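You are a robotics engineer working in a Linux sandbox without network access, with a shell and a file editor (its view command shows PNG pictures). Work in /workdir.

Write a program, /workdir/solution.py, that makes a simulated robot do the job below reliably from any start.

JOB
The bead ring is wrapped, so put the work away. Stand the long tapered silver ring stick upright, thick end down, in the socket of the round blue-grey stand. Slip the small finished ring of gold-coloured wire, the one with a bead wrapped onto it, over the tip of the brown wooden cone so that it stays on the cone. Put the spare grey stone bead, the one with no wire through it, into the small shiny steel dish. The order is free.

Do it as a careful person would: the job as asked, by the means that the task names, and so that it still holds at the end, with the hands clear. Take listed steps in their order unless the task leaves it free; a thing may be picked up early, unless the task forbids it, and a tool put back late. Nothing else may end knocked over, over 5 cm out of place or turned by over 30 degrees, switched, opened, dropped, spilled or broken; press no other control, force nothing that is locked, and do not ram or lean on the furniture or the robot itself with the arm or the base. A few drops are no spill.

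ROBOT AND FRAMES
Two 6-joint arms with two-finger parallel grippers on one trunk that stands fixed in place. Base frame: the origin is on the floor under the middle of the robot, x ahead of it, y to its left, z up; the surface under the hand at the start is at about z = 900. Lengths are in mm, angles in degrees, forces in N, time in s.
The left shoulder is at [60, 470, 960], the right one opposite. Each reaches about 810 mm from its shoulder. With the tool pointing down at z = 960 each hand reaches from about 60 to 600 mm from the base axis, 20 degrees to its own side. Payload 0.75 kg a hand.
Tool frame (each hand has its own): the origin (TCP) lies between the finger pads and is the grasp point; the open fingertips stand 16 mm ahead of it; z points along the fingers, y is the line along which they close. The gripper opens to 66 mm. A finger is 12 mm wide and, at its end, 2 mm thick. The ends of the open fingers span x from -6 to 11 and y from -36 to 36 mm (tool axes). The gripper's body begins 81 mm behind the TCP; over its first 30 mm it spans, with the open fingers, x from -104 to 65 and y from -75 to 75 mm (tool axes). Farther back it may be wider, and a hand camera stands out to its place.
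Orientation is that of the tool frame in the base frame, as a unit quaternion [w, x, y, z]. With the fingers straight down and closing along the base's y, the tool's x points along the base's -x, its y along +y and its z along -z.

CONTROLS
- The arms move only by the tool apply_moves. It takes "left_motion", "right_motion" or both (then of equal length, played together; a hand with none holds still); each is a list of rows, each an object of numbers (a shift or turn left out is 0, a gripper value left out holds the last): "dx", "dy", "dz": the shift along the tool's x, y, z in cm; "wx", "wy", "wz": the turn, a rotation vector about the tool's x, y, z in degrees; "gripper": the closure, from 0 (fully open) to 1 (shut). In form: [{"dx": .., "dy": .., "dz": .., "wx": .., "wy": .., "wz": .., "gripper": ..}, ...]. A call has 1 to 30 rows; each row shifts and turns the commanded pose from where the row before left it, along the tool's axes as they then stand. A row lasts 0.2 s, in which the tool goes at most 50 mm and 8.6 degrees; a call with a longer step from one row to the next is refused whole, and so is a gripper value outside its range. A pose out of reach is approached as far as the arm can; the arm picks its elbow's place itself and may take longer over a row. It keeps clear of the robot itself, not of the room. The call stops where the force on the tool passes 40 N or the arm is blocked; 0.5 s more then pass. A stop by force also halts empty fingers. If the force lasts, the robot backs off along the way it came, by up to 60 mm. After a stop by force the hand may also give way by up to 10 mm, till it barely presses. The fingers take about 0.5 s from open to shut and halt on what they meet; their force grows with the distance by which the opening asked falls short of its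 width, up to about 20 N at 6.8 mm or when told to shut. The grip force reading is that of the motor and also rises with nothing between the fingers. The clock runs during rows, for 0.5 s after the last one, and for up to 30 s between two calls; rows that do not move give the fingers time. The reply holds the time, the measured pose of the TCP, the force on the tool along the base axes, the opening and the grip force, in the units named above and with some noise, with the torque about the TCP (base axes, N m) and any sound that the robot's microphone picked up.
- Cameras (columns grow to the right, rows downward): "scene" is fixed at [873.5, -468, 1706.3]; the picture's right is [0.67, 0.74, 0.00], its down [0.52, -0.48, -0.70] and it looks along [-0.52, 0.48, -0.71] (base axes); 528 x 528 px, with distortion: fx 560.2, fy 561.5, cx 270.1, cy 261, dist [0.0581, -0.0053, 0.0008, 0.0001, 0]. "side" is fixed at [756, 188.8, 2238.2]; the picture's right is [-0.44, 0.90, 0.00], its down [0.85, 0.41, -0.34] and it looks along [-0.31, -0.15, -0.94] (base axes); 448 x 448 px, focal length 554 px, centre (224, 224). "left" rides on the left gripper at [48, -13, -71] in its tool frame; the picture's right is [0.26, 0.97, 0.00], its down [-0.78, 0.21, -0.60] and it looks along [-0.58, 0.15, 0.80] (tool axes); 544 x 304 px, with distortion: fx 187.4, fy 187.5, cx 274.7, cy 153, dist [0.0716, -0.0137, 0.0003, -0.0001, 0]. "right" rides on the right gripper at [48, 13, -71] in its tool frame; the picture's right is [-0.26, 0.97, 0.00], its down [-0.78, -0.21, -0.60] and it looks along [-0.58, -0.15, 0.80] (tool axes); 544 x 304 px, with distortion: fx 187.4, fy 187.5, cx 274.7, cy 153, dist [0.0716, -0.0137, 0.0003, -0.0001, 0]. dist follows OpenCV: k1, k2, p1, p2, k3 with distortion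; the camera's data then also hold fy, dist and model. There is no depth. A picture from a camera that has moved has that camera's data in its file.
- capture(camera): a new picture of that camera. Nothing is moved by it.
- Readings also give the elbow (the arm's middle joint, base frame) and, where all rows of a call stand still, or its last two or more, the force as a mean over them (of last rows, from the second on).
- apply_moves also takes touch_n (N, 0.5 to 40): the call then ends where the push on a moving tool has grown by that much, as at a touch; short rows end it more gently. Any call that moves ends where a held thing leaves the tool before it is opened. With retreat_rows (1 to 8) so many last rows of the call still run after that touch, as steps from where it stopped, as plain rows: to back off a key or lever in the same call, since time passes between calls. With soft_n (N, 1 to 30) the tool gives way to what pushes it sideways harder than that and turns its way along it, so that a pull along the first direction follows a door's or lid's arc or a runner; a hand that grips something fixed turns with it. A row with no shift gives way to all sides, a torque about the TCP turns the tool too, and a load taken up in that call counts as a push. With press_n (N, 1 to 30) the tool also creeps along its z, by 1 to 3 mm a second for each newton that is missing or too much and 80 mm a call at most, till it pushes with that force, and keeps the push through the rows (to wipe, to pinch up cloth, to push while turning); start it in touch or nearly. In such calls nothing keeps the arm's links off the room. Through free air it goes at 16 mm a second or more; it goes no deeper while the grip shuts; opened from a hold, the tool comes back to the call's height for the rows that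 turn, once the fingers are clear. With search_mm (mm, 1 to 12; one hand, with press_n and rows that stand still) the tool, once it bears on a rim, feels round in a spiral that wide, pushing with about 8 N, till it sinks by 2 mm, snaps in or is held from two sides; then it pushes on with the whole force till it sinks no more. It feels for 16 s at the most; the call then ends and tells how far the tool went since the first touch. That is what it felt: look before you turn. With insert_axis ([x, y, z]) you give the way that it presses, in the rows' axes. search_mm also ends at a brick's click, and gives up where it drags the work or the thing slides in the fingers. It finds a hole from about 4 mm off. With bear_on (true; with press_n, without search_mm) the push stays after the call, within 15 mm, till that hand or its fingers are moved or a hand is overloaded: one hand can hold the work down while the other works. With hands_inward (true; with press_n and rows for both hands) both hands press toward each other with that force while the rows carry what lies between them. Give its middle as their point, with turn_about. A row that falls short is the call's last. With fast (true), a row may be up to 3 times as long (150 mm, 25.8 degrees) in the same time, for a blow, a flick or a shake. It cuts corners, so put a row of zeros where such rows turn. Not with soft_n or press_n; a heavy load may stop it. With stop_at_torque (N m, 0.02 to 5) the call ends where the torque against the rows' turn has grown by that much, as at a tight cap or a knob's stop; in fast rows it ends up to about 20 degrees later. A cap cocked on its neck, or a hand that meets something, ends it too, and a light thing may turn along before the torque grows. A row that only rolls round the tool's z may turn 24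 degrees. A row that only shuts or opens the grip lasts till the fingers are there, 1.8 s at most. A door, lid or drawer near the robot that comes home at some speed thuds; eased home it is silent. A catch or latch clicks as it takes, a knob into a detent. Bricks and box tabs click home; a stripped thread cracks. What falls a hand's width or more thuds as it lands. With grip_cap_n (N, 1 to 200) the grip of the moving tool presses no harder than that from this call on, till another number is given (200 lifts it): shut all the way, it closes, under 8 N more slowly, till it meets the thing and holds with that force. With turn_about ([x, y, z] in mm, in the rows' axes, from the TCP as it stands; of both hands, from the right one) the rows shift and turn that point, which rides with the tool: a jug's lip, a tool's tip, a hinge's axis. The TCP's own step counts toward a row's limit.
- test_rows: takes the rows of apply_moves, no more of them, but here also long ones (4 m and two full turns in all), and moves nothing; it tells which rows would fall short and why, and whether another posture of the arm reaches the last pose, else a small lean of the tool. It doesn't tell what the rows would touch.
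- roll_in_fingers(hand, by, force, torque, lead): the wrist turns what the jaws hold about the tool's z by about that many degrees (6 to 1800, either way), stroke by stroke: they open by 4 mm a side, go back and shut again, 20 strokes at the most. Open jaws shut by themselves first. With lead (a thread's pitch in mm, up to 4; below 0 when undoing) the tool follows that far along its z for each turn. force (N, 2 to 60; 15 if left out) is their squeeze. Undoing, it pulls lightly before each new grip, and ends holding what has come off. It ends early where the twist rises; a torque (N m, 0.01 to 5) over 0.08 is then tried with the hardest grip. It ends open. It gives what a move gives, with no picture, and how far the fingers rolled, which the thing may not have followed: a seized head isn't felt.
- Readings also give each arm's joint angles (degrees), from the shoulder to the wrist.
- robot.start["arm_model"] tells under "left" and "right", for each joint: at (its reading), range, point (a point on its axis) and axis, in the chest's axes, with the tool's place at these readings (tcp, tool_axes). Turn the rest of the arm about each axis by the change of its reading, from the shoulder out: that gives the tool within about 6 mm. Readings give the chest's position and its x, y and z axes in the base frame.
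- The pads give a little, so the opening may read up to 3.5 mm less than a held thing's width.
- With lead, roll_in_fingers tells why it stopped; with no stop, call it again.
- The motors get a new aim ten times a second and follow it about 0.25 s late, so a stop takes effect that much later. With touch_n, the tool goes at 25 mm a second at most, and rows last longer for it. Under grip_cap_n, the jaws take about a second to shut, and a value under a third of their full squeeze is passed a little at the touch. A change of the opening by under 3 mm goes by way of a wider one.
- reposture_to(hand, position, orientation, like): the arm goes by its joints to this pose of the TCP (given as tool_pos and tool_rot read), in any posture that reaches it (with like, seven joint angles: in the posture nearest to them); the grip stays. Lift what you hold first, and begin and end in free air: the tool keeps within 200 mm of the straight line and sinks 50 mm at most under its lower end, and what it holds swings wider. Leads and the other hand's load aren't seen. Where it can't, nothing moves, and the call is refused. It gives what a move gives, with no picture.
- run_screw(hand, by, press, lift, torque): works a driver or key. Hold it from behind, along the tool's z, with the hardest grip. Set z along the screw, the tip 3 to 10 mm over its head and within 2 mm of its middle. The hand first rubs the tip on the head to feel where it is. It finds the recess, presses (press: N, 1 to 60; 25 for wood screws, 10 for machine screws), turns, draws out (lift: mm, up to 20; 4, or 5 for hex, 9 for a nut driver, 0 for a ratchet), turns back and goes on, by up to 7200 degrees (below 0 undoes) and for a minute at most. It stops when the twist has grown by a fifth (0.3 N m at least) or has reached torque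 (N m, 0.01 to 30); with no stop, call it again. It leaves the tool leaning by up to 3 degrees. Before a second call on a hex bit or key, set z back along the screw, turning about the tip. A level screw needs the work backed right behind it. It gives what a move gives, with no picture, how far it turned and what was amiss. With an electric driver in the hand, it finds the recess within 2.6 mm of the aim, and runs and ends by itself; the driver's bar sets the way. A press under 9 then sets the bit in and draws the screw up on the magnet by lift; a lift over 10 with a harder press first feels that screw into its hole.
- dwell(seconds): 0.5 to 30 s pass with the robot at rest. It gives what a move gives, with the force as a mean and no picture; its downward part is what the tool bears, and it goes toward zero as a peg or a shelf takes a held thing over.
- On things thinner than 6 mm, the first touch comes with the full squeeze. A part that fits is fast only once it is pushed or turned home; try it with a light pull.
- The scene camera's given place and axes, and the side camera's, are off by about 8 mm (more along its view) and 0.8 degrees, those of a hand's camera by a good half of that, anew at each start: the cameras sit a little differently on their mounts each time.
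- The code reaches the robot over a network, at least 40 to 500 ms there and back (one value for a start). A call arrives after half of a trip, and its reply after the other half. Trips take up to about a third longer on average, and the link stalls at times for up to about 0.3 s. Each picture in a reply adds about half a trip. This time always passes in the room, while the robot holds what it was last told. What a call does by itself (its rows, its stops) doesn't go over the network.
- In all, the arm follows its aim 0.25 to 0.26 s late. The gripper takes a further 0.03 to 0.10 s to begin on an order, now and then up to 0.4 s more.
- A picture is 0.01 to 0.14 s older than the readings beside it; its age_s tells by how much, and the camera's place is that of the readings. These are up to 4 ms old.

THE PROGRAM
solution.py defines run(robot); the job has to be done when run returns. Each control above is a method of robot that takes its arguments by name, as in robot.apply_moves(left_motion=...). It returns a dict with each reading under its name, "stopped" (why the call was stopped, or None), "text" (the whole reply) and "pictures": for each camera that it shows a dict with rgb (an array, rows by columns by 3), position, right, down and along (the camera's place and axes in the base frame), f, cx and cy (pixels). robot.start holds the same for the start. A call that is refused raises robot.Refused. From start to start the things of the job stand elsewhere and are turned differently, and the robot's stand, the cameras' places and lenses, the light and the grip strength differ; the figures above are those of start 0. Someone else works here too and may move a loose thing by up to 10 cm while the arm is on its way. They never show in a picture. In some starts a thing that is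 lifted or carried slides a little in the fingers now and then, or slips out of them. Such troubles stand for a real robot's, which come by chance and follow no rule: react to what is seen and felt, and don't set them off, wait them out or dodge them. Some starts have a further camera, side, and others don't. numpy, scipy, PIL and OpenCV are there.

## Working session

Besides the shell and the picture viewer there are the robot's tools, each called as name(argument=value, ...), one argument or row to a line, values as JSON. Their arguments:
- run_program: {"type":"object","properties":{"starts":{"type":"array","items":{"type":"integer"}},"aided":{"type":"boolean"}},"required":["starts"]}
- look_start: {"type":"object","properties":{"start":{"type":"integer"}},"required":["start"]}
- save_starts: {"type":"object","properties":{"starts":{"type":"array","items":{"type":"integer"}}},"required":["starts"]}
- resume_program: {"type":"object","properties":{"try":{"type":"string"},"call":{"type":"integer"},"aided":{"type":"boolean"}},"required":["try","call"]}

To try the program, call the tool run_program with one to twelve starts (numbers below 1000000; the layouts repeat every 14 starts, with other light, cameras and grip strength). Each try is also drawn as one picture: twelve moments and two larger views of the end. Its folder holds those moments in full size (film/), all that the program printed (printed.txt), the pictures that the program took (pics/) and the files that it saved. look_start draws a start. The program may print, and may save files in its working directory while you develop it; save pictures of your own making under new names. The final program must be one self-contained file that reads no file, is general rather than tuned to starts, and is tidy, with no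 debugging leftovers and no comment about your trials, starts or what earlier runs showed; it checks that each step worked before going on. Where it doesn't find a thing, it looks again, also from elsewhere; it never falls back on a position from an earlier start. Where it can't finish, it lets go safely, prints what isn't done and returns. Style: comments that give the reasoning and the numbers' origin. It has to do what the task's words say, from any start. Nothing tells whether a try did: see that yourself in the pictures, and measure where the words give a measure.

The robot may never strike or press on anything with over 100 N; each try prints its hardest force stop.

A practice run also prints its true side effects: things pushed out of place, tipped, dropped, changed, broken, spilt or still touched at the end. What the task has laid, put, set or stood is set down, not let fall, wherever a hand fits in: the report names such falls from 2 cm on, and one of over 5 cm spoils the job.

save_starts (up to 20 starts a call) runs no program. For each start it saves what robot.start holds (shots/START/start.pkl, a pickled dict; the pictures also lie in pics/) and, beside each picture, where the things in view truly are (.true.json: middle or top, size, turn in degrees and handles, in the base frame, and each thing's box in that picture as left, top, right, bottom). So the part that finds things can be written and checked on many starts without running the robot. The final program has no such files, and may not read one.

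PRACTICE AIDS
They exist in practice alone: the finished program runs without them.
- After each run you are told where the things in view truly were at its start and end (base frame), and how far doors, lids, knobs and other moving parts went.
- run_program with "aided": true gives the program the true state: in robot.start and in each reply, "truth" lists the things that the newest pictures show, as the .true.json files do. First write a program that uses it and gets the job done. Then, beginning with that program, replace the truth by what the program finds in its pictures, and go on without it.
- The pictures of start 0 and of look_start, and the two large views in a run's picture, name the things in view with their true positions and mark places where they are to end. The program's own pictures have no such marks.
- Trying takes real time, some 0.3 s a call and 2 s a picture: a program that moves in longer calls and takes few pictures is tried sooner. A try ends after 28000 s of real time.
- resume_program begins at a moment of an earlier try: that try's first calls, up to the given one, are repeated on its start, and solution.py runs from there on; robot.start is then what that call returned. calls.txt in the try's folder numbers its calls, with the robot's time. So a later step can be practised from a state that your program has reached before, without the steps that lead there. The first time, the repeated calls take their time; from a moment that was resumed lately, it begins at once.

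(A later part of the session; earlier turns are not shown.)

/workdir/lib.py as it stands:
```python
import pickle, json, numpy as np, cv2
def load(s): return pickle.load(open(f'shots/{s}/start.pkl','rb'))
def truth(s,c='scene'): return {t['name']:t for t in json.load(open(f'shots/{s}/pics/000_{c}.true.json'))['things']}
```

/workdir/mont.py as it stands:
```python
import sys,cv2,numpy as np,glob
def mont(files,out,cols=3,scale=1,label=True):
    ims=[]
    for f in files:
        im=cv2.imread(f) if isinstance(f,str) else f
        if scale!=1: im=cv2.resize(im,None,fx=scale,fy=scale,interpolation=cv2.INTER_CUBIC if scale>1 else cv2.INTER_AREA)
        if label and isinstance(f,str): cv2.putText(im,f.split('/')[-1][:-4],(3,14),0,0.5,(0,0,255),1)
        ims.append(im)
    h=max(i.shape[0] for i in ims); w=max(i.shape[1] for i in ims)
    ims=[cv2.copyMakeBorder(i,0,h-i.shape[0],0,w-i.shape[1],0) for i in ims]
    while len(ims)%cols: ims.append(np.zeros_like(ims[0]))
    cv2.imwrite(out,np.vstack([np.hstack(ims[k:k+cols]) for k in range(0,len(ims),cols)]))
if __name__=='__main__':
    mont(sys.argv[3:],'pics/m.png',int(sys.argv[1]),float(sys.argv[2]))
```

```bash
cd /workdir; cat runs/006_start1/printed.txt | cut -c1-130
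```

```text
['stopped', 'text', 'time', 'left_tool_pos', 'left_tool_rot', 'left_force', 'left_wrist_torque', 'left_finger_gap', 'left_grip_for
[ 53.2  -0.6 126.4   0.  -35.6  -0.3]
3 0.27 [ 0.03 -0.02  0.01 -0.17  0.07 -0.09] [ 53.2  -0.6 126.4   0.1 -35.6  -0.3] [ 359.7  -70.3 1084.8]
3 0.42 [ 0.03 -0.02  0.01  0.28  0.07 -0.39] [ 53.2  -0.6 126.4   0.7 -35.6  -0.6] [ 360.7  -70.9 1084.9]
3 0.57 [ 0.03 -0.02  0.01  0.53  0.07 -0.59] [ 53.2  -0.6 126.4   1.1 -35.6  -0.8] [ 360.9  -71.1 1085.1]
3 0.72 [ 0.03 -0.02 -0.09  0.38 -0.03 -0.59] [ 53.2  -0.6 126.3   1.1 -35.7  -0.8] [ 360.9  -71.  1085.3]
3 0.87 [ 0.03 -0.02 -0.09  0.03 -0.03 -0.39] [ 53.2  -0.6 126.3   0.9 -35.7  -0.6] [ 360.8  -71.  1085.5]
3 1.02 [ 0.03 -0.02 -0.09 -0.12 -0.03 -0.39] [ 53.2  -0.6 126.3   0.9 -35.7  -0.6] [ 360.9  -71.  1085.7]
3 1.17 [-0.17 -0.02 -0.09 -0.67 -0.23  0.51] [ 53.   -0.6 126.3   0.5 -35.9   0.3] [ 361.8  -71.6 1086.9]
3 1.02 [-0.17 -0.02 -0.09 -0.52 -0.23  0.51] [ 53.   -0.6 126.3   0.5 -35.9   0.3] [ 361.8  -71.6 1087. ]
3 0.87 [-0.27 -0.02 -0.09 -0.47 -0.13  0.41] [ 52.9  -0.6 126.3   0.4 -35.8   0.2] [ 361.8  -71.5 1086.9]
3 0.72 [-0.27 -0.12 -0.19 -0.22 -0.13  0.41] [ 52.9  -0.7 126.2   0.5 -35.8   0.2] [ 362.   -71.6 1086.9]
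3 0.57 [-0.27 -0.12 -0.09 -0.07 -0.13  0.41] [ 52.9  -0.7 126.3   0.5 -35.8   0.2] [ 362.   -71.6 1086.9]
3 0.42 [-0.17 -0.12 -0.09  0.28 -0.13  0.21] [ 53.   -0.7 126.3   0.7 -35.8   0. ] [ 361.7  -71.5 1086.9]
3 0.27 [-0.07 -0.12 -0.09 -0.37 -0.23  0.11] [ 53.1  -0.7 126.3  -0.1 -35.9  -0.1] [ 360.1  -70.3 1087.4]
3 0.12 [-0.07 -0.12 -0.09 -0.32 -0.23  0.31] [ 53.1  -0.7 126.3  -0.2 -35.9   0.1] [ 360.1  -70.4 1087.4]
3 -0.03 [-0.07 -0.12 -0.09 -0.17 -0.23  0.21] [ 53.1  -0.7 126.3  -0.2 -35.9   0. ] [ 360.   -70.5 1087. ]
3 -0.18 [-0.07 -0.12 -0.09 -0.02 -0.23  0.21] [ 53.1  -0.7 126.3  -0.2 -35.9   0. ] [ 360.   -70.5 1086.9]
3 -0.33 [-0.07 -0.12 -0.09  0.23 -0.13  0.21] [ 53.1  -0.7 126.3  -0.1 -35.8   0. ] [ 359.9  -70.6 1086.9]
3 -0.48 [-0.07 -0.12 -0.09  0.38 -0.13  0.21] [ 53.1  -0.7 126.3  -0.1 -35.8   0. ] [ 359.9  -70.6 1086.9]
3 -0.63 [-0.27 -0.12 -0.09 -0.67 -0.33  0.51] [ 52.9  -0.7 126.3  -1.3 -36.    0.3] [ 358.9  -70.1 1087.3]
3 -0.78 [-0.27 -0.12  0.01 -0.52 -0.33  0.51] [ 52.9  -0.7 126.4  -1.3 -36.    0.3] [ 358.9  -70.1 1087.2]
3 -0.93 [-0.17 -0.12  0.01 -0.17 -0.23  0.11] [ 53.   -0.7 126.4  -1.1 -35.9  -0.1] [ 358.7  -70.  1086.8]
3 -0.78 [-0.17 -0.12 -0.09 -0.32 -0.13  0.11] [ 53.   -0.7 126.3  -1.1 -35.8  -0.1] [ 358.7  -70.  1086.9]
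3 -0.63 [-0.17 -0.22 -0.09 -0.57  0.07  0.41] [ 53.   -0.8 126.3  -1.2 -35.6   0.2] [ 358.9  -69.7 1086.4]
3 -0.48 [-0.17 -0.22 -0.09 -0.72  0.07  0.41] [ 53.   -0.8 126.3  -1.2 -35.6   0.2] [ 359.   -69.7 1086.6]
3 -0.33 [-0.17 -0.22 -0.09  0.23 -0.03 -0.29] [ 53.   -0.8 126.3  -0.1 -35.7  -0.5] [ 360.5  -70.9 1087.4]
3 -0.18 [-0.17 -0.22 -0.09  0.08 -0.03 -0.29] [ 53.   -0.8 126.3  -0.1 -35.7  -0.5] [ 360.5  -70.9 1087.5]
3 -0.03 [-0.17 -0.22 -0.09 -0.07 -0.03 -0.29] [ 53.   -0.8 126.3  -0.1 -35.7  -0.5] [ 360.5  -70.9 1087.5]
3 0.12 [-0.17 -0.22 -0.09 -0.22 -0.03 -0.29] [ 53.   -0.8 126.3  -0.1 -35.7  -0.5] [ 360.4  -70.9 1087.5]
5 -0.06 [-0.17 -0.22 -0.09 -0.22 -0.03  0.06] [ 53.   -0.8 126.3  -0.1 -35.7   0. ] [ 360.4  -70.9 1087.6]
5 0.09 [-0.07 -0.22 -0.09  0.08 -0.03 -0.09] [ 53.1  -0.8 126.3   0.2 -35.7   0. ] [ 360.3  -70.8 1087.6]
5 0.24 [ 0.03 -0.22 -0.09  0.18 -0.03 -0.24] [ 53.2  -0.8 126.3   0.3 -35.7   0. ] [ 360.2  -70.8 1087.6]
5 0.39 [ 0.03 -0.22 -0.09  0.18 -0.03 -0.39] [ 53.2  -0.8 126.3   0.3 -35.7   0. ] [ 360.1  -70.8 1087.6]
5 0.54 [ 0.03 -0.22 -0.09  0.18 -0.03 -0.54] [ 53.2  -0.8 126.3   0.3 -35.7   0. ] [ 360.1  -70.8 1087.5]
5 0.69 [ 0.03 -0.22 -0.09  0.18 -0.03 -0.69] [ 53.2  -0.8 126.3   0.3 -35.7   0. ] [ 360.1  -70.8 1087.5]
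5 0.84 [ 0.03 -0.22 -0.09  0.18 -0.03 -0.34] [ 53.2  -0.8 126.3   0.3 -35.7   0.5] [ 360.1  -70.8 1087.6]
5 0.69 [ 0.03 -0.22 -0.09  0.18 -0.03 -0.19] [ 53.2  -0.8 126.3   0.3 -35.7   0.5] [ 360.1  -70.8 1087.7]
5 0.54 [ 0.03 -0.22 -0.09  0.18 -0.03 -0.14] [ 53.2  -0.8 126.3   0.3 -35.7   0.4] [ 360.1  -70.7 1087.8]
5 0.39 [ 0.03 -0.22 -0.09  0.18 -0.03  0.01] [ 53.2  -0.8 126.3   0.3 -35.7   0.4] [ 360.1  -70.7 1087.9]
5 0.24 [ 0.03 -0.22 -0.19  0.18  0.07  0.16] [ 53.2  -0.8 126.2   0.3 -35.6   0.4] [ 359.9  -70.5 1088. ]
5 0.09 [-0.07 -0.22 -0.19 -0.02  0.07  0.31] [ 53.1  -0.8 126.2   0.1 -35.6   0.4] [ 360.   -70.5 1088.1]
5 -0.06 [-0.07 -0.22 -0.19 -0.02  0.07  0.46] [ 53.1  -0.8 126.2   0.1 -35.6   0.4] [ 360.1  -70.5 1088.1]
5 -0.21 [-0.07 -0.22 -0.19 -0.22  0.27  0.31] [ 53.1  -0.8 126.2  -0.1 -35.4   0.1] [ 360.1  -70.5 1087.4]
5 -0.36 [-0.17 -0.22 -0.19 -0.32  0.07  0.46] [ 53.   -0.8 126.2  -0.2 -35.6   0.1] [ 360.1  -70.5 1088.4]
5 -0.51 [-0.17 -0.22 -0.19 -0.32  0.07  0.61] [ 53.   -0.8 126.2  -0.2 -35.6   0.1] [ 360.2  -70.6 1088.4]
5 -0.66 [-0.17 -0.22 -0.19 -0.32  0.07  0.76] [ 53.   -0.8 126.2  -0.2 -35.6   0.1] [ 360.2  -70.6 1088.5]
5 -0.81 [-0.17 -0.22 -0.19 -0.52  0.07  0.61] [ 53.   -0.8 126.2  -0.4 -35.6  -0.2] [ 360.2  -70.6 1088.4]
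5 -0.96 [-0.17 -0.32 -0.19 -0.52  0.07  0.46] [ 53.   -0.9 126.2  -0.4 -35.6  -0.5] [ 360.4  -70.7 1088.5]
5 -1.11 [-0.17 -0.32 -0.19 -0.42  0.07  0.51] [ 53.   -0.9 126.2  -0.3 -35.6  -0.6] [ 360.4  -70.7 1088.4]
5 -1.26 [-0.17 -0.32 -0.19 -0.42  0.07  0.56] [ 53.   -0.9 126.2  -0.3 -35.6  -0.7] [ 360.4  -70.8 1088.4]
5 -1.11 [-0.17 -0.32 -0.19 -0.42  0.17  0.41] [ 53.   -0.9 126.2  -0.3 -35.5  -0.7] [ 360.4  -70.8 1088.3]
5 -0.96 [-0.17 -0.32 -0.19 -0.42  0.17  0.26] [ 53.   -0.9 126.2  -0.3 -35.5  -0.7] [ 360.3  -70.8 1088.3]
5 -0.81 [-0.17 -0.32 -0.19 -0.42  0.17  0.11] [ 53.   -0.9 126.2  -0.3 -35.5  -0.7] [ 360.3  -70.8 1088.3]
5 -0.66 [-0.17 -0.32 -0.19 -0.42  0.17 -0.04] [ 53.   -0.9 126.2  -0.3 -35.5  -0.7] [ 360.2  -70.8 1088.2]
5 -0.51 [-0.17 -0.32 -0.19 -0.42  0.17 -0.19] [ 53.   -0.9 126.2  -0.3 -35.5  -0.7] [ 360.2  -70.9 1088.2]
5 -0.36 [-0.17 -0.32 -0.19 -0.42  0.17  0.06] [ 53.   -0.9 126.2  -0.3 -35.5  -0.3] [ 360.2  -70.9 1088.1]
5 -0.21 [-0.17 -0.32 -0.09 -0.42  0.17 -0.09] [ 53.   -0.9 126.3  -0.3 -35.5  -0.3] [ 360.1  -70.9 1088.1]
0 53.32 [-0.22 -0.32 -0.09 -0.12  0.17 -0.09] [ 53.1  -0.9 126.3   0.  -35.5  -0.3] [ 360.1  -70.9 1088.1]
0 53.47 [-0.17 -0.32 -0.19  0.28  0.07 -0.29] [ 53.3  -0.9 126.2   0.4 -35.6  -0.5] [ 359.4  -70.3 1088.2]
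0 53.62 [-0.02 -0.32 -0.19 -0.02  0.07  0.11] [ 53.6  -0.9 126.2   0.1 -35.6  -0.1] [ 356.7  -68.4 1088.3]
0 53.77 [-0.17 -0.32 -0.19 -0.02  0.07  0.11] [ 53.6  -0.9 126.2   0.1 -35.6  -0.1] [ 356.7  -68.4 1088.3]
0 53.92 [-0.12 -0.32 -0.19  0.48  0.17 -0.19] [ 53.8  -0.9 126.2   0.6 -35.5  -0.4] [ 355.6  -67.5 1088.4]
0 54.07 [-0.27 -0.32 -0.19 -0.02  0.17 -0.09] [ 53.8  -0.9 126.2   0.1 -35.5  -0.3] [ 354.7  -66.9 1088.2]
0 54.22 [-0.12 -0.32 -0.19  0.28  0.17 -0.19] [ 54.1  -0.9 126.2   0.4 -35.5  -0.4] [ 353.   -65.8 1088.3]
0 54.07 [ 0.03 -0.32 -0.19 -0.02  0.17 -0.09] [ 54.1  -0.9 126.2   0.1 -35.5  -0.3] [ 352.9  -65.7 1088.5]
0 53.92 [-0.22 -0.32 -0.19 -0.62  0.17  0.41] [ 53.7  -0.9 126.2  -0.5 -35.5   0.2] [ 354.7  -66.7 1088.5]
0 53.77 [-0.17 -0.32 -0.19 -0.22  0.17  0.31] [ 53.6  -0.9 126.2  -0.1 -35.5   0.1] [ 355.9  -67.8 1088.6]
0 53.62 [-0.12 -0.32 -0.19 -0.22  0.17  0.31] [ 53.5  -0.9 126.2  -0.1 -35.5   0.1] [ 356.9  -68.4 1088.5]
0 53.47 [-0.17 -0.32 -0.19 -0.62  0.17  0.51] [ 53.3  -0.9 126.2  -0.5 -35.5   0.3] [ 357.8  -69.2 1088.6]
0 53.32 [-0.22 -0.32 -0.19 -0.72  0.17  0.61] [ 53.1  -0.9 126.2  -0.6 -35.5   0.4] [ 359.1  -70.  1088.8]
0 53.17 [-0.17 -0.32 -0.19 -0.22  0.17  0.31] [ 53.   -0.9 126.2  -0.1 -35.5   0.1] [ 359.8  -70.8 1089. ]
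0 53.02 [-0.12 -0.32 -0.19 -0.62  0.17  0.61] [ 52.9  -0.9 126.2  -0.5 -35.5   0.4] [ 360.8  -71.3 1088.7]
0 52.87 [-0.07 -0.32 -0.19  0.08  0.07 -0.19] [ 52.8  -0.9 126.2   0.2 -35.6  -0.4] [ 361.8  -72.4 1088.7]
0 52.72 [ 0.08 -0.32 -0.19  0.18  0.07 -0.19] [ 52.8  -0.9 126.2   0.3 -35.6  -0.4] [ 361.8  -72.5 1088.7]
0 52.57 [-0.07 -0.32 -0.19 -0.52  0.07  0.21] [ 52.5  -0.9 126.2  -0.4 -35.6   0. ] [ 363.2  -73.5 1088.6]
0 52.42 [ 0.08 -0.32 -0.19  0.18  0.07  0.01] [ 52.5  -0.9 126.2   0.3 -35.6  -0.2] [ 364.7  -74.4 1088.9]
0 52.27 [ 0.03 -0.32 -0.19 -0.02  0.07  0.01] [ 52.3  -0.9 126.2   0.1 -35.6  -0.2] [ 365.4  -74.8 1088.7]
0 52.12 [-0.22 -0.32 -0.19 -0.72  0.07  0.51] [ 51.9  -0.9 126.2  -0.6 -35.6   0.3] [ 367.   -76.2 1088.7]
0 52.27 [-0.27 -0.32 -0.19 -0.32  0.07  0.41] [ 52.   -0.9 126.2  -0.2 -35.6   0.2] [ 366.9  -76.1 1088.7]
0 52.42 [-0.12 -0.32 -0.19  0.08  0.07  0.11] [ 52.3  -0.9 126.2   0.2 -35.6  -0.1] [ 365.8  -75.4 1088.6]
0 52.57 [-0.07 -0.32 -0.19  0.48  0.07 -0.29] [ 52.5  -0.9 126.2   0.6 -35.6  -0.5] [ 364.9  -74.5 1088.5]
0 52.72 [-0.12 -0.32 -0.19 -0.12  0.07 -0.09] [ 52.6  -0.9 126.2   0.  -35.6  -0.3] [ 363.6  -73.7 1088.7]
0 52.87 [-0.17 -0.32 -0.19  0.08  0.07 -0.09] [ 52.7  -0.9 126.2   0.2 -35.6  -0.3] [ 362.6  -72.9 1088.9]
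0 53.02 [-0.02 -0.32 -0.19  0.48  0.07 -0.49] [ 53.   -0.9 126.2   0.6 -35.6  -0.7] [ 361.6  -72.1 1088.8]
0 53.17 [-0.17 -0.32 -0.19 -0.12  0.07  0.21] [ 53.   -0.9 126.2   0.  -35.6   0. ] [ 360.6  -71.6 1089. ]
4 -35.52 [-0.17 -0.32 -0.19 -0.12 -0.08  0.21] [ 53.   -0.9 126.2   0.  -35.6   0. ] [ 360.5  -71.6 1089.1]
4 -35.37 [-0.17 -0.32 -0.19  0.08 -0.43 -0.09] [ 53.   -0.9 126.2   0.2 -35.8  -0.3] [ 360.5  -71.6 1089.5]
4 -35.22 [-0.17 -0.32 -0.19  0.08 -0.38 -0.19] [ 53.   -0.9 126.2   0.2 -35.6  -0.4] [ 360.4  -71.5 1088.9]
4 -35.07 [-0.17 -0.32 -0.19  0.08 -0.53 -0.19] [ 53.   -0.9 126.2   0.2 -35.6  -0.4] [ 360.4  -71.5 1088.8]
4 -34.92 [-0.17 -0.32 -0.19  0.08 -0.68 -0.19] [ 53.   -0.9 126.2   0.2 -35.6  -0.4] [ 360.3  -71.5 1088.6]
4 -34.77 [-0.17 -0.32 -0.09  0.08 -0.83 -0.19] [ 53.   -0.9 126.3   0.2 -35.6  -0.4] [ 360.5  -71.5 1088.4]
4 -34.62 [-0.17 -0.32 -0.09  0.08 -0.18 -0.19] [ 53.   -0.9 126.3   0.2 -34.8  -0.4] [ 360.3  -71.6 1085.3]
4 -34.77 [-0.17 -0.32 -0.09  0.08 -0.03 -0.19] [ 53.   -0.9 126.3   0.2 -34.8  -0.4] [ 360.3  -71.6 1085.3]
4 -34.92 [-0.17 -0.32 -0.09 -0.02  0.12  0.11] [ 53.   -0.9 126.3   0.1 -34.8  -0.1] [ 360.4  -71.6 1085.4]
4 -35.07 [-0.17 -0.32 -0.09 -0.02  0.27  0.11] [ 53.   -0.9 126.3   0.1 -34.8  -0.1] [ 360.5  -71.7 1085.5]
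4 -35.22 [-0.17 -0.32 -0.09 -0.02  0.12 -0.09] [ 53.   -0.9 126.3   0.1 -35.1  -0.3] [ 360.6  -71.4 1086.5]
4 -35.37 [-0.17 -0.32 -0.19 -0.02  0.27 -0.09] [ 53.   -0.9 126.2   0.1 -35.1  -0.3] [ 360.6  -71.4 1086.6]
4 -35.52 [-0.17 -0.32 -0.09 -0.02 -0.08 -0.09] [ 53.   -0.9 126.3   0.1 -35.6  -0.3] [ 360.6  -71.5 1088.6]
4 -35.67 [-0.17 -0.32 -0.09 -0.02  0.07 -0.09] [ 53.   -0.9 126.3   0.1 -35.6  -0.3] [ 360.6  -71.5 1088.6]
4 -35.82 [-0.17 -0.32 -0.19  0.18  0.22 -0.09] [ 53.   -0.9 126.2   0.3 -35.6  -0.3] [ 360.7  -71.4 1088.7]
4 -35.97 [-0.07 -0.32 -0.19  0.48 -0.13 -0.49] [ 53.1  -0.9 126.2   0.6 -36.1  -0.7] [ 360.6  -71.3 1090.2]
4 -36.12 [-0.07 -0.32 -0.19  0.48  0.02 -0.49] [ 53.1  -0.9 126.2   0.6 -36.1  -0.7] [ 360.6  -71.3 1090.2]
4 -36.27 [-0.07 -0.32 -0.19  0.48  0.17 -0.59] [ 53.1  -0.9 126.2   0.6 -36.1  -0.8] [ 360.5  -71.2 1090.3]
4 -36.42 [-0.17 -0.32 -0.19 -0.72 -0.28  0.51] [ 53.   -0.9 126.2  -0.6 -36.7   0.3] [ 359.7  -70.7 1092.5]
4 -36.57 [-0.27 -0.32 -0.19 -0.82 -0.13  0.51] [ 52.9  -0.9 126.2  -0.7 -36.7   0.3] [ 359.8  -70.7 1092.5]
4 -36.72 [-0.27 -0.32 -0.19 -0.82  0.02  0.51] [ 52.9  -0.9 126.2  -0.7 -36.7   0.3] [ 359.8  -70.8 1092.5]
4 -36.57 [-0.27 -0.32 -0.19 -0.82 -0.13  0.51] [ 52.9  -0.9 126.2  -0.7 -36.7   0.3] [ 359.9  -70.8 1092.5]
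4 -36.42 [-0.27 -0.32 -0.19 -0.82 -0.38  0.51] [ 52.9  -0.9 126.2  -0.7 -36.8   0.3] [ 359.9  -70.8 1092.5]
4 -36.27 [-0.27 -0.32 -0.19 -0.82 -0.53  0.51] [ 52.9  -0.9 126.2  -0.7 -36.8   0.3] [ 360.   -70.9 1092.4]
4 -36.12 [-0.17 -0.32 -0.19  0.08 -0.48  0.11] [ 53.   -0.9 126.2   0.2 -36.6  -0.1] [ 361.1  -71.5 1092. ]
4 -35.97 [-0.17 -0.32 -0.19  0.08 -0.63  0.01] [ 53.   -0.9 126.2   0.2 -36.6  -0.2] [ 361.   -71.5 1092. ]
4 -35.82 [ 0.03 -0.32 -0.09  0.38 -0.78 -0.29] [ 53.2  -0.9 126.3   0.5 -36.6  -0.5] [ 359.8  -71.  1091.8]
4 -35.67 [ 0.03 -0.32 -0.09  0.38 -0.13 -0.39] [ 53.2  -0.9 126.3   0.5 -35.8  -0.6] [ 360.1  -70.8 1088.7]
2 126.64 [ 0.03 -0.32 -0.24  0.48 -0.13 -0.39] [ 53.2  -0.9 126.4   0.6 -35.8  -0.6] [ 359.8  -71.4 1087.7]
2 126.89 [ 0.03 -0.32 -0.19  0.48 -0.53 -0.39] [ 53.2  -0.9 126.7   0.6 -36.2  -0.6] [ 359.3  -72.1 1087.3]
2 127.14 [ 0.03 -0.32 -0.44  0.38 -0.63 -0.49] [ 53.2  -0.9 126.7   0.5 -36.3  -0.7] [ 359.2  -72.2 1086.9]
2 127.39 [ 0.03 -0.32 -0.59  0.28 -0.13 -0.49] [ 53.2  -0.9 126.8   0.4 -35.8  -0.7] [ 359.1  -72.2 1085. ]
2 127.64 [-0.07 -0.32 -0.54  0.28 -0.13 -0.19] [ 53.1  -0.9 127.1   0.4 -35.8  -0.4] [ 358.4  -73.3 1082.4]
2 127.89 [-0.07 -0.32 -0.59  0.18 -0.23 -0.09] [ 53.1  -0.9 127.3   0.3 -35.9  -0.3] [ 358.3  -73.7 1081.2]
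2 128.14 [-0.07 -0.32 -0.74  0.08  0.17 -0.09] [ 53.1  -0.9 127.4   0.2 -35.5  -0.3] [ 358.   -73.7 1079.2]
2 127.89 [-0.07 -0.32 -0.49 -0.02 -0.03 -0.09] [ 53.1  -0.9 127.4   0.1 -35.7  -0.3] [ 358.   -73.8 1079.5]
2 127.64 [-0.07 -0.32 -0.24 -0.02 -0.03 -0.09] [ 53.1  -0.9 127.4   0.1 -35.7  -0.3] [ 358.1  -73.9 1079.4]
2 127.39 [-0.07 -0.32  0.01 -0.02  0.07 -0.09] [ 53.1  -0.9 127.4   0.1 -35.6  -0.3] [ 358.   -73.8 1079.4]
2 127.14 [-0.07 -0.32  0.26  0.18 -0.03 -0.09] [ 53.1  -0.9 127.4   0.3 -35.7  -0.3] [ 358.4  -73.9 1079.8]
2 126.89 [-0.07 -0.32  0.21  0.18  0.07 -0.09] [ 53.1  -0.9 127.1   0.3 -35.6  -0.3] [ 358.4  -73.1 1081.6]
2 126.64 [-0.07 -0.32  0.26  0.28 -0.23 -0.09] [ 53.1  -0.9 126.9   0.4 -35.9  -0.3] [ 359.2  -72.9 1084.1]
2 126.39 [-0.07 -0.32  0.21  0.18 -0.13  0.01] [ 53.1  -0.9 126.6   0.3 -35.8  -0.2] [ 359.4  -72.  1086.1]
2 126.14 [-0.07 -0.32  0.46  0.18 -0.13 -0.19] [ 53.1  -0.9 126.6   0.3 -35.8  -0.4] [ 359.5  -71.9 1086.6]
2 125.89 [-0.07 -0.32  0.21  0.18  0.07 -0.19] [ 53.1  -0.9 126.1   0.3 -35.6  -0.4] [ 360.4  -70.9 1089. ]
2 125.64 [-0.07 -0.32  0.36  0.18  0.07 -0.19] [ 53.1  -0.9 126.    0.3 -35.6  -0.4] [ 360.5  -70.4 1090.2]
2 125.39 [-0.07 -0.32  0.41  0.18  0.17 -0.19] [ 53.1  -0.9 125.8   0.3 -35.5  -0.4] [ 360.8  -69.8 1091.7]
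2 125.14 [-0.07 -0.32  0.46  0.18 -0.03 -0.19] [ 53.1  -0.9 125.6   0.3 -35.7  -0.4] [ 361.1  -69.3 1093.2]
2 124.89 [-0.07 -0.32  0.31  0.18 -0.03 -0.19] [ 53.1  -0.9 125.2   0.3 -35.7  -0.4] [ 361.8  -68.5 1096.4]
2 124.64 [-0.07 -0.32  0.46  0.08 -0.33  0.01] [ 53.1  -0.9 125.1   0.2 -36.   -0.2] [ 361.9  -68.4 1098.5]
2 124.89 [-0.07 -0.32  0.21  0.08 -0.03  0.01] [ 53.1  -0.9 125.1   0.2 -35.7  -0.2] [ 362.1  -68.2 1098. ]
2 125.14 [-0.17 -0.32 -0.14 -0.02 -0.03 -0.09] [ 53.   -0.9 125.    0.1 -35.7  -0.3] [ 362.2  -68.2 1098.3]
2 125.39 [-0.17 -0.32 -0.29 -0.02 -0.43 -0.09] [ 53.   -0.9 125.1   0.1 -36.1  -0.3] [ 362.3  -68.5 1099.3]
2 125.64 [-0.17 -0.32 -0.44 -0.02 -0.43 -0.09] [ 53.   -0.9 125.2   0.1 -36.1  -0.3] [ 361.9  -69.  1097.9]
2 125.89 [-0.17 -0.32 -0.49 -0.02 -0.23  0.11] [ 53.   -0.9 125.4   0.1 -35.9  -0.1] [ 361.8  -69.4 1095.7]
2 126.14 [-0.17 -0.32 -0.34 -0.02 -0.23 -0.09] [ 53.   -0.9 125.8   0.1 -35.9  -0.3] [ 361.3  -70.2 1093.2]
2 126.39 [-0.17 -0.32 -0.19  0.08 -0.23 -0.19] [ 53.   -0.9 126.2   0.2 -35.9  -0.4] [ 360.8  -71.2 1090.3]
1 -0.33 [-0.07 -0.57 -0.19  0.38 -0.33 -0.29] [ 53.1  -0.9 126.2   0.5 -36.   -0.5] [ 360.5  -71.1 1090.1]
1 -0.08 [-0.07 -0.82 -0.09  0.38 -0.43 -0.19] [ 53.1  -0.9 126.3   0.5 -36.1  -0.4] [ 360.4  -71.1 1090.2]
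1 0.17 [-0.07 -1.07 -0.09  0.38 -0.23 -0.19] [ 53.1  -0.9 126.3   0.5 -35.9  -0.4] [ 360.4  -71.3 1089.6]
1 0.42 [-0.07 -1.02 -0.09  0.38 -0.33 -0.19] [ 53.1  -0.6 126.3   0.5 -36.   -0.4] [ 360.6  -70.9 1086.9]
1 0.67 [-0.07 -1.07 -0.09  0.38 -0.33 -0.19] [ 53.1  -0.4 126.3   0.5 -36.   -0.4] [ 360.9  -70.3 1084.9]
1 0.92 [-0.07 -1.22 -0.09  0.38 -0.23 -0.19] [ 53.1  -0.3 126.3   0.5 -35.9  -0.4] [ 361.   -70.3 1083.9]
1 1.17 [-0.07 -1.07 -0.09  0.38 -0.43 -0.19] [ 53.1   0.1 126.3   0.5 -36.1  -0.4] [ 361.4  -69.7 1080.9]
1 0.92 [-0.07 -0.82 -0.09  0.18 -0.23 -0.19] [ 53.1   0.1 126.3   0.3 -35.9  -0.4] [ 361.8  -69.8 1080. ]
1 0.67 [-0.17 -0.57 -0.09  0.08  0.07 -0.19] [ 53.    0.1 126.3   0.2 -35.6  -0.4] [ 361.8  -69.8 1079.2]
1 0.42 [-0.17 -0.32 -0.09  0.08  0.07 -0.19] [ 53.    0.1 126.3   0.2 -35.6  -0.4] [ 361.9  -69.9 1079.2]
1 0.17 [-0.07 -0.07 -0.09  0.48 -0.13 -0.39] [ 53.1   0.1 126.3   0.6 -35.8  -0.6] [ 361.6  -69.6 1079.6]
1 -0.08 [ 0.03  0.18 -0.09  0.58 -0.13 -0.39] [ 53.2   0.1 126.3   0.7 -35.8  -0.6] [ 361.3  -69.4 1079.6]
1 -0.33 [ 0.03  0.43 -0.09  0.58  0.07 -0.39] [ 53.2   0.1 126.3   0.7 -35.6  -0.6] [ 361.2  -69.4 1079.2]
1 -0.58 [ 0.03  0.68 -0.09  0.48  0.07 -0.29] [ 53.2   0.1 126.3   0.6 -35.6  -0.5] [ 361.1  -69.3 1079.6]
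1 -0.83 [ 0.03  0.83 -0.09  0.48 -0.13 -0.29] [ 53.2   0.  126.3   0.6 -35.8  -0.5] [ 361.   -69.2 1080.4]
1 -1.08 [ 0.03  0.98 -0.09  0.58 -0.13 -0.29] [ 53.2  -0.1 126.3   0.7 -35.8  -0.5] [ 361.1  -69.6 1081.9]
1 -1.33 [ 0.03  0.73 -0.09  0.58  0.27 -0.29] [ 53.2  -0.6 126.3   0.7 -35.4  -0.5] [ 360.6  -70.5 1085.1]
1 -1.58 [ 0.03  0.68 -0.19  0.68  0.17 -0.29] [ 53.2  -0.9 126.2   0.8 -35.5  -0.5] [ 360.1  -71.2 1087.6]
1 -1.83 [-0.07  0.73 -0.19 -0.32  0.07  0.11] [ 53.1  -1.1 126.2  -0.2 -35.6  -0.1] [ 359.1  -70.7 1089.7]
1 -2.08 [-0.07  0.68 -0.19 -0.32  0.07  0.11] [ 53.1  -1.4 126.2  -0.2 -35.6  -0.1] [ 359.   -71.6 1092.2]
1 -2.33 [-0.07  0.63 -0.09 -0.32  0.07  0.11] [ 53.1  -1.7 126.3  -0.2 -35.6  -0.1] [ 358.5  -72.3 1095.3]
1 -2.08 [-0.07  0.38 -0.09 -0.32 -0.33  0.21] [ 53.1  -1.7 126.3  -0.2 -36.    0. ] [ 358.6  -72.3 1096.7]
1 -1.83 [-0.17  0.03 -0.09 -0.32 -0.33  0.31] [ 53.   -1.8 126.3  -0.2 -36.    0.1] [ 358.6  -72.4 1096.7]
1 -1.58 [-0.37 -0.22 -0.09 -0.82 -0.33  0.31] [ 52.8  -1.8 126.3  -0.7 -36.    0.1] [ 358.9  -73.1 1097. ]
1 -1.33 [-0.47 -0.47 -0.09 -1.02 -0.33  0.51] [ 52.7  -1.8 126.3  -0.9 -36.    0.3] [ 359.4  -73.6 1096.9]
1 -1.08 [-0.47 -0.72 -0.09 -1.12 -0.23  0.81] [ 52.7  -1.8 126.3  -1.  -35.9   0.6] [ 359.2  -73.6 1096.5]
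1 -0.83 [-0.47 -0.97 -0.09 -1.12 -0.43  0.81] [ 52.7  -1.8 126.3  -1.  -36.1   0.6] [ 359.3  -73.3 1096.9]
1 -0.58 [-0.47 -1.22  0.01 -1.12 -0.43  0.81] [ 52.7  -1.8 126.4  -1.  -36.1   0.6] [ 359.3  -73.3 1096.6]
```

```bash
cd /workdir; python3 - <<'E'
import cv2
from mont import mont
ims=[]
for n,x in ((57,265),(59,265),(62,262),(65,272)):
    im=cv2.imread(f'runs/005_start1/pics/0{n}_left.png'); ims.append(cv2.resize(im[0:260,x-50:x+50],None,fx=4,fy=4,interpolation=cv2.INTER_CUBIC))
mont(ims,'pics/m.png',4)
E
```

```text
(no output)
```

View /workdir/pics/m.png

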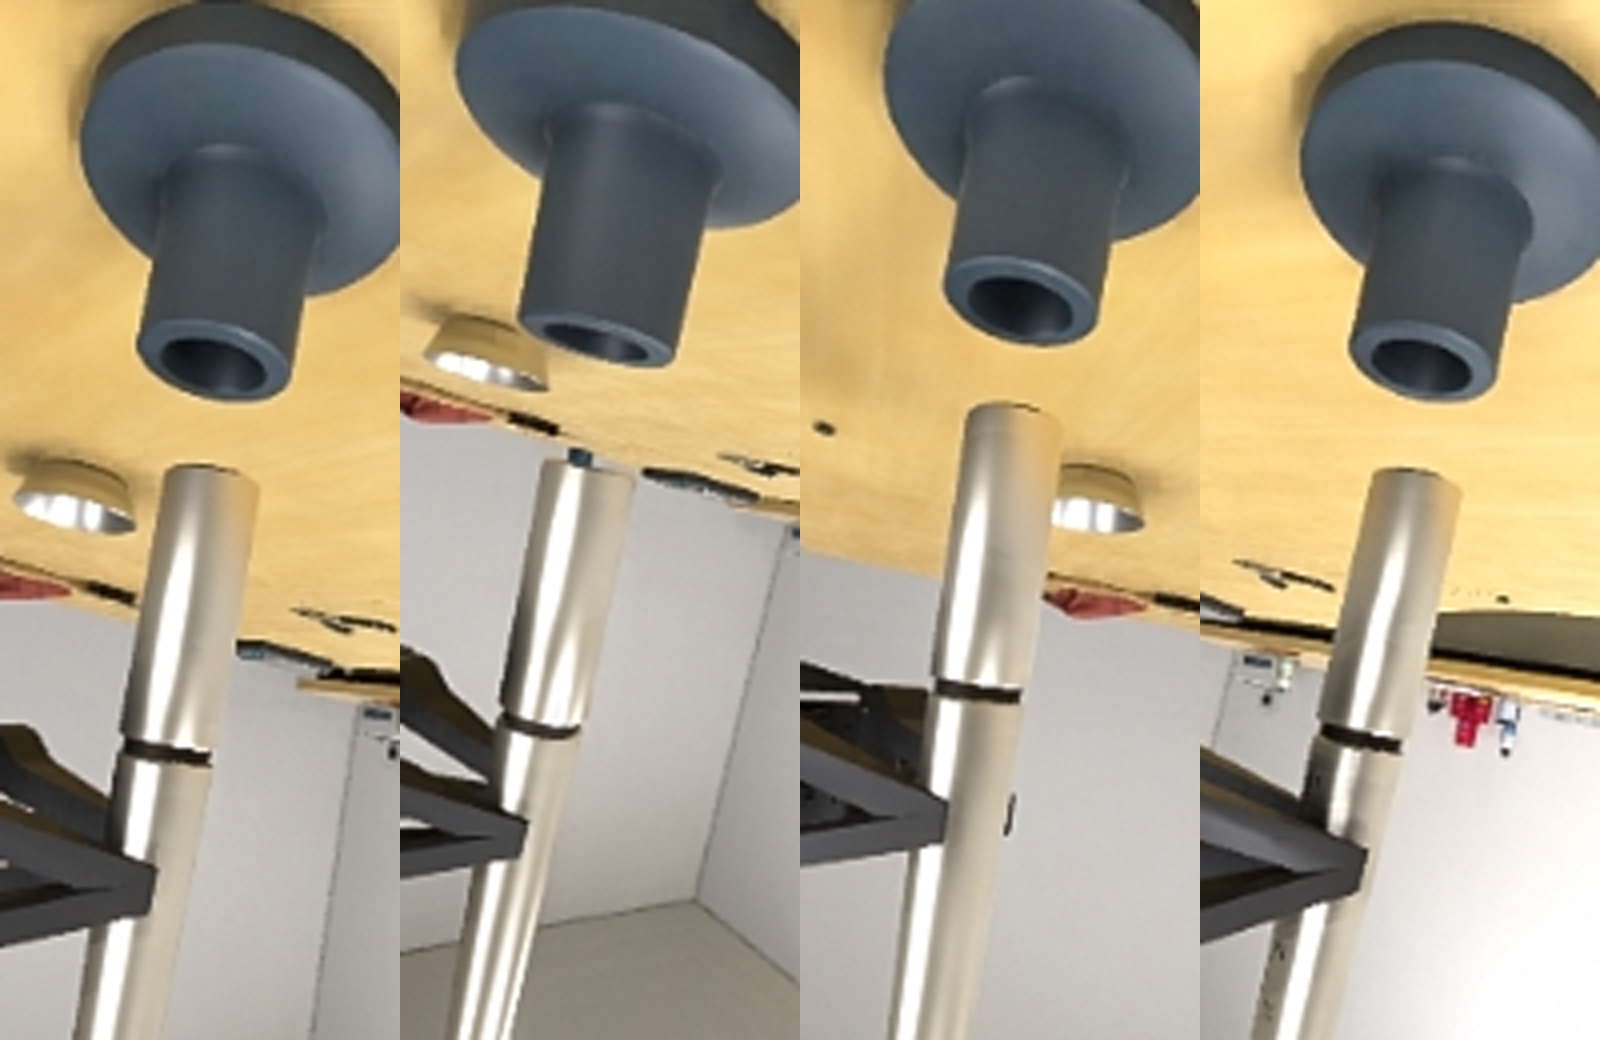

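```bash
cd /workdir; ls runs/003_start0/pics | grep png | tr '\n' ' '; python3 mont.py 3 1 $(ls runs/003_start0/pics/*left.png | tail -n 15); python3 - <<'E'
from lib import *
for s in range(20):
    T=truth(s); d=load(s)
    print(s,[ (k.split()[-1],T[k]['centre'][:2],T[k]['foot_top_z'][0]) for k in ('stone bead','weighing dish','wrapped bead ring','ring cone','ring stick','ring stick stand') if k in T],list(d['pictures']))
E
```

```text
000_left.png 000_right.png 000_scene.png 000_side.png 006_left.png 009_left.png 011_left.png 014_left.png 016_left.png 018_left.png 021_left.png 071_left.png 0 [('bead', [255.0, -116.0], 900.0), ('dish', [457.0, -153.0], 900.0), ('ring', [317.0, 301.0], 896.0), ('cone', [420.0, 323.0], 900.0), ('stick', [645.0, 39.0], 891.0), ('stand', [360.0, 180.0], 900.0)] ['scene', 'right', 'left', 'side']
1 [('bead', [285.0, -406.0], 900.0), ('dish', [469.0, -376.0], 900.0), ('ring', [369.0, 69.0], 896.0), ('cone', [436.0, 23.0], 900.0), ('stick', [645.0, -211.0], 891.0), ('stand', [360.0, -70.0], 900.0)] ['scene', 'right', 'left', 'side']
2 [('bead', [466.0, -262.0], 900.0), ('dish', [417.0, -363.0], 900.0), ('ring', [304.0, 69.0], 896.0), ('cone', [471.0, 121.0], 900.0), ('stick', [645.0, -161.0], 891.0), ('stand', [360.0, -20.0], 900.0)] ['scene', 'right', 'left', 'side']
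3 [('bead', [388.0, -265.0], 900.0), ('dish', [457.0, -388.0], 900.0), ('ring', [273.0, 142.0], 896.0), ('cone', [438.0, 170.0], 900.0), ('stick', [645.0, -211.0], 891.0), ('stand', [360.0, -70.0], 900.0)] ['scene', 'right', 'left', 'side']
4 [('bead', [428.0, -210.0], 900.0), ('dish', [300.0, -263.0], 900.0), ('ring', [369.0, 254.0], 896.0), ('cone', [438.0, 187.0], 900.0), ('stick', [645.0, -111.0], 891.0), ('stand', [360.0, 30.0], 900.0)] ['scene', 'right', 'left', 'side']
5 [('bead', [304.0, -139.0], 900.0), ('dish', [347.0, -366.0], 900.0), ('ring', [301.0, 119.0], 896.0), ('cone', [424.0, 191.0], 900.0), ('stick', [645.0, -161.0], 891.0), ('stand', [360.0, -20.0], 900.0)] ['scene', 'right', 'left', 'side']
6 [('bead', [382.0, -163.0], 900.0), ('dish', [473.0, -393.0], 900.0), ('ring', [386.0, 133.0], 896.0), ('cone', [481.0, -12.0], 900.0), ('stick', [645.0, -161.0], 891.0), ('stand', [360.0, -20.0], 900.0)] ['scene', 'right', 'left', 'side']
7 [('bead', [441.0, -371.0], 900.0), ('dish', [315.0, -342.0], 900.0), ('ring', [315.0, 105.0], 896.0), ('cone', [437.0, 197.0], 900.0), ('stick', [645.0, -161.0], 891.0), ('stand', [360.0, -20.0], 900.0)] ['scene', 'right', 'left', 'side']
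8 [('bead', [270.0, -311.0], 900.0), ('dish', [427.0, -350.0], 900.0), ('ring', [268.0, 71.0], 896.0), ('cone', [470.0, 54.0], 900.0), ('stick', [645.0, -211.0], 891.0), ('stand', [360.0, -70.0], 900.0)] ['scene', 'right', 'left', 'side']
9 [('bead', [438.0, -281.0], 900.0), ('dish', [309.0, -332.0], 900.0), ('ring', [339.0, 165.0], 896.0), ('cone', [467.0, 85.0], 900.0), ('stick', [645.0, -161.0], 891.0), ('stand', [360.0, -20.0], 900.0)] ['scene', 'right', 'left', 'side']
10 [('bead', [360.0, -69.0], 900.0), ('dish', [460.0, -332.0], 900.0), ('ring', [245.0, 267.0], 896.0), ('cone', [465.0, 120.0], 900.0), ('stick', [645.0, -61.0], 891.0), ('stand', [360.0, 80.0], 900.0)] ['scene', 'right', 'left', 'side']
11 [('bead', [374.0, -233.0], 900.0), ('dish', [305.0, -228.0], 900.0), ('ring', [262.0, 201.0], 896.0), ('cone', [481.0, 54.0], 900.0), ('stick', [645.0, -111.0], 891.0), ('stand', [360.0, 30.0], 900.0)] ['scene', 'right', 'left', 'side']
12 [('bead', [372.0, -311.0], 900.0), ('dish', [458.0, -371.0], 900.0), ('ring', [300.0, 126.0], 896.0), ('cone', [423.0, 220.0], 900.0), ('stick', [645.0, -161.0], 891.0), ('stand', [360.0, -20.0], 900.0)] ['scene', 'right', 'left', 'side']
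13 [('bead', [285.0, -99.0], 900.0), ('dish', [329.0, -239.0], 900.0), ('ring', [282.0, 14.0], 896.0), ('cone', [416.0, 153.0], 900.0), ('stick', [645.0, -111.0], 891.0), ('stand', [360.0, 30.0], 900.0)] ['scene', 'right', 'left', 'side']
14 [('bead', [255.0, -116.0], 900.0), ('dish', [457.0, -153.0], 900.0), ('ring', [317.0, 301.0], 896.0), ('cone', [420.0, 323.0], 900.0), ('stick', [645.0, 39.0], 891.0), ('stand', [360.0, 180.0], 900.0)] ['scene', 'right', 'left', 'side']
15 [('bead', [285.0, -406.0], 900.0), ('dish', [469.0, -376.0], 900.0), ('ring', [369.0, 69.0], 896.0), ('cone', [436.0, 23.0], 900.0), ('stick', [645.0, -211.0], 891.0), ('stand', [360.0, -70.0], 900.0)] ['scene', 'right', 'left', 'side']
16 [('bead', [466.0, -262.0], 900.0), ('dish', [417.0, -363.0], 900.0), ('ring', [304.0, 69.0], 896.0), ('cone', [471.0, 121.0], 900.0), ('stick', [645.0, -161.0], 891.0), ('stand', [360.0, -20.0], 900.0)] ['scene', 'right', 'left', 'side']
17 [('bead', [388.0, -265.0], 900.0), ('dish', [457.0, -388.0], 900.0), ('ring', [273.0, 142.0], 896.0), ('cone', [438.0, 170.0], 900.0), ('stick', [645.0, -211.0], 891.0), ('stand', [360.0, -70.0], 900.0)] ['scene', 'right', 'left', 'side']
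18 [('bead', [428.0, -210.0], 900.0), ('dish', [300.0, -263.0], 900.0), ('ring', [369.0, 254.0], 896.0), ('cone', [438.0, 187.0], 900.0), ('stick', [645.0, -111.0], 891.0), ('stand', [360.0, 30.0], 900.0)] ['scene', 'right', 'left', 'side']
19 [('bead', [304.0, -139.0], 900.0), ('dish', [347.0, -366.0], 900.0), ('ring', [301.0, 119.0], 896.0), ('cone', [424.0, 191.0], 900.0), ('stick', [645.0, -161.0], 891.0), ('stand', [360.0, -20.0], 900.0)] ['scene', 'right', 'left', 'side']
```

View /workdir/pics/m.png

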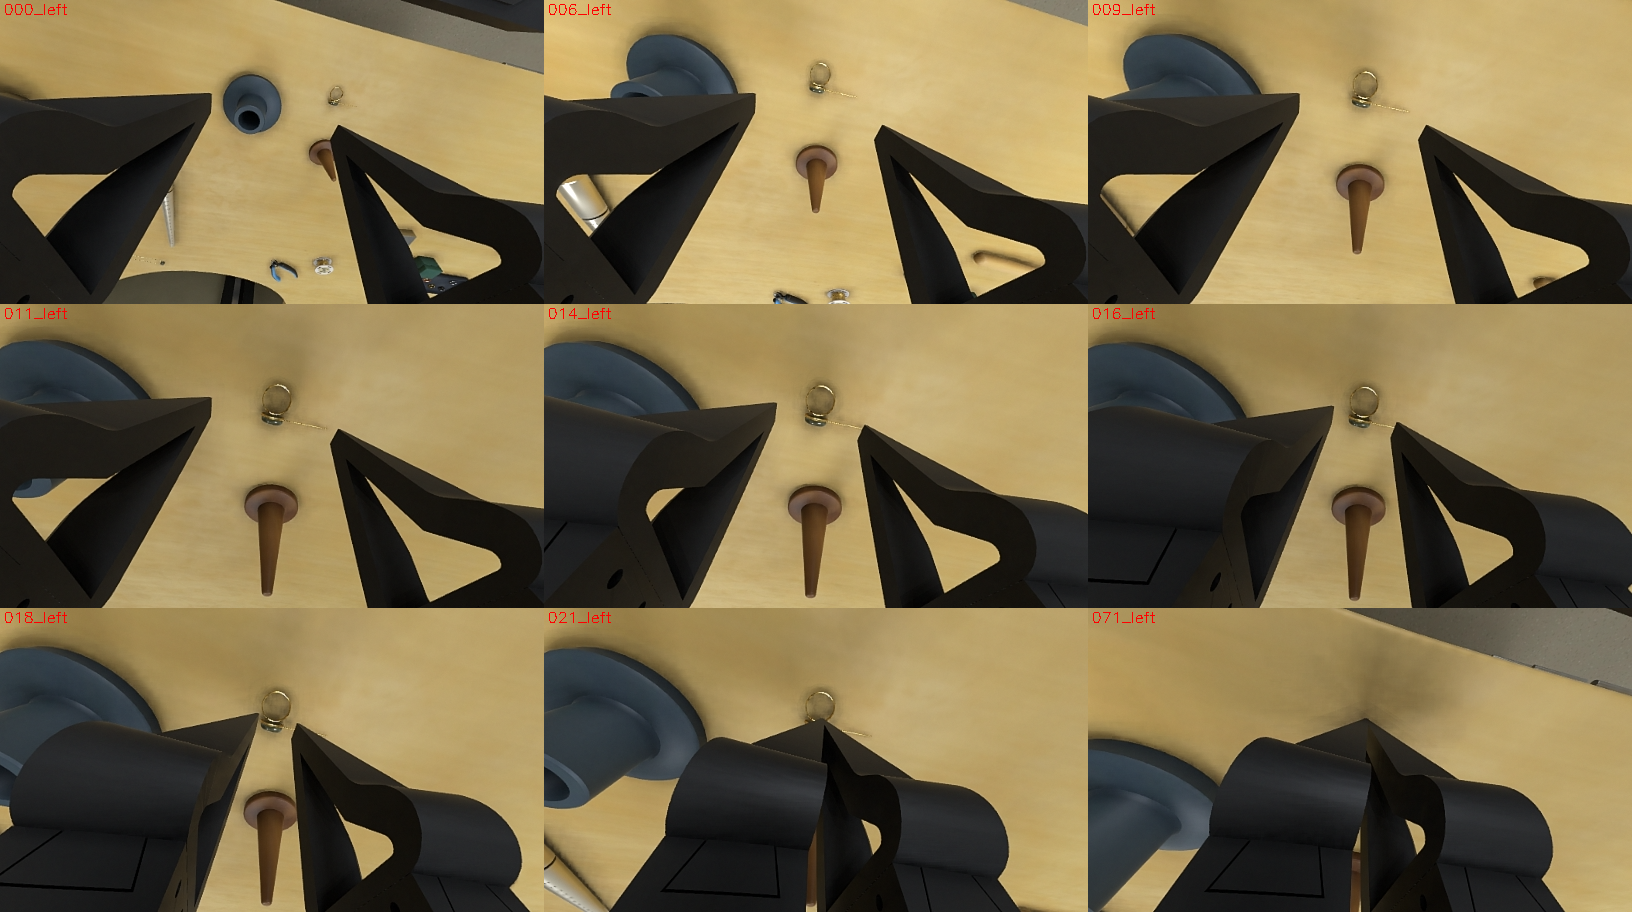

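```bash
cd /workdir; python3 - <<'E'
import cv2
from mont import mont
ims=[]
for f,x,y in (('003_start0/pics/011_left',270,110),('003_start0/pics/016_left',270,110),('003_start0/pics/018_left',270,110),('005_start1/pics/007_right',275,130)):
    im=cv2.imread(f'runs/{f}.png'); ims.append(cv2.resize(im[y-50:y+50,x-100:x+100],None,fx=4,fy=4,interpolation=cv2.INTER_CUBIC))
im=cv2.imread('runs/005_start1/pics/065_left.png'); ims.append(cv2.resize(im[0:66,390:523],None,fx=6,fy=6,interpolation=cv2.INTER_CUBIC))
im=cv2.imread('runs/003_start0/pics/011_left.png'); ims.append(cv2.resize(im[75:130,240:340],None,fx=8,fy=8,interpolation=cv2.INTER_CUBIC))
mont(ims,'pics/m.png',2)
E
```

```text
(no output)
```

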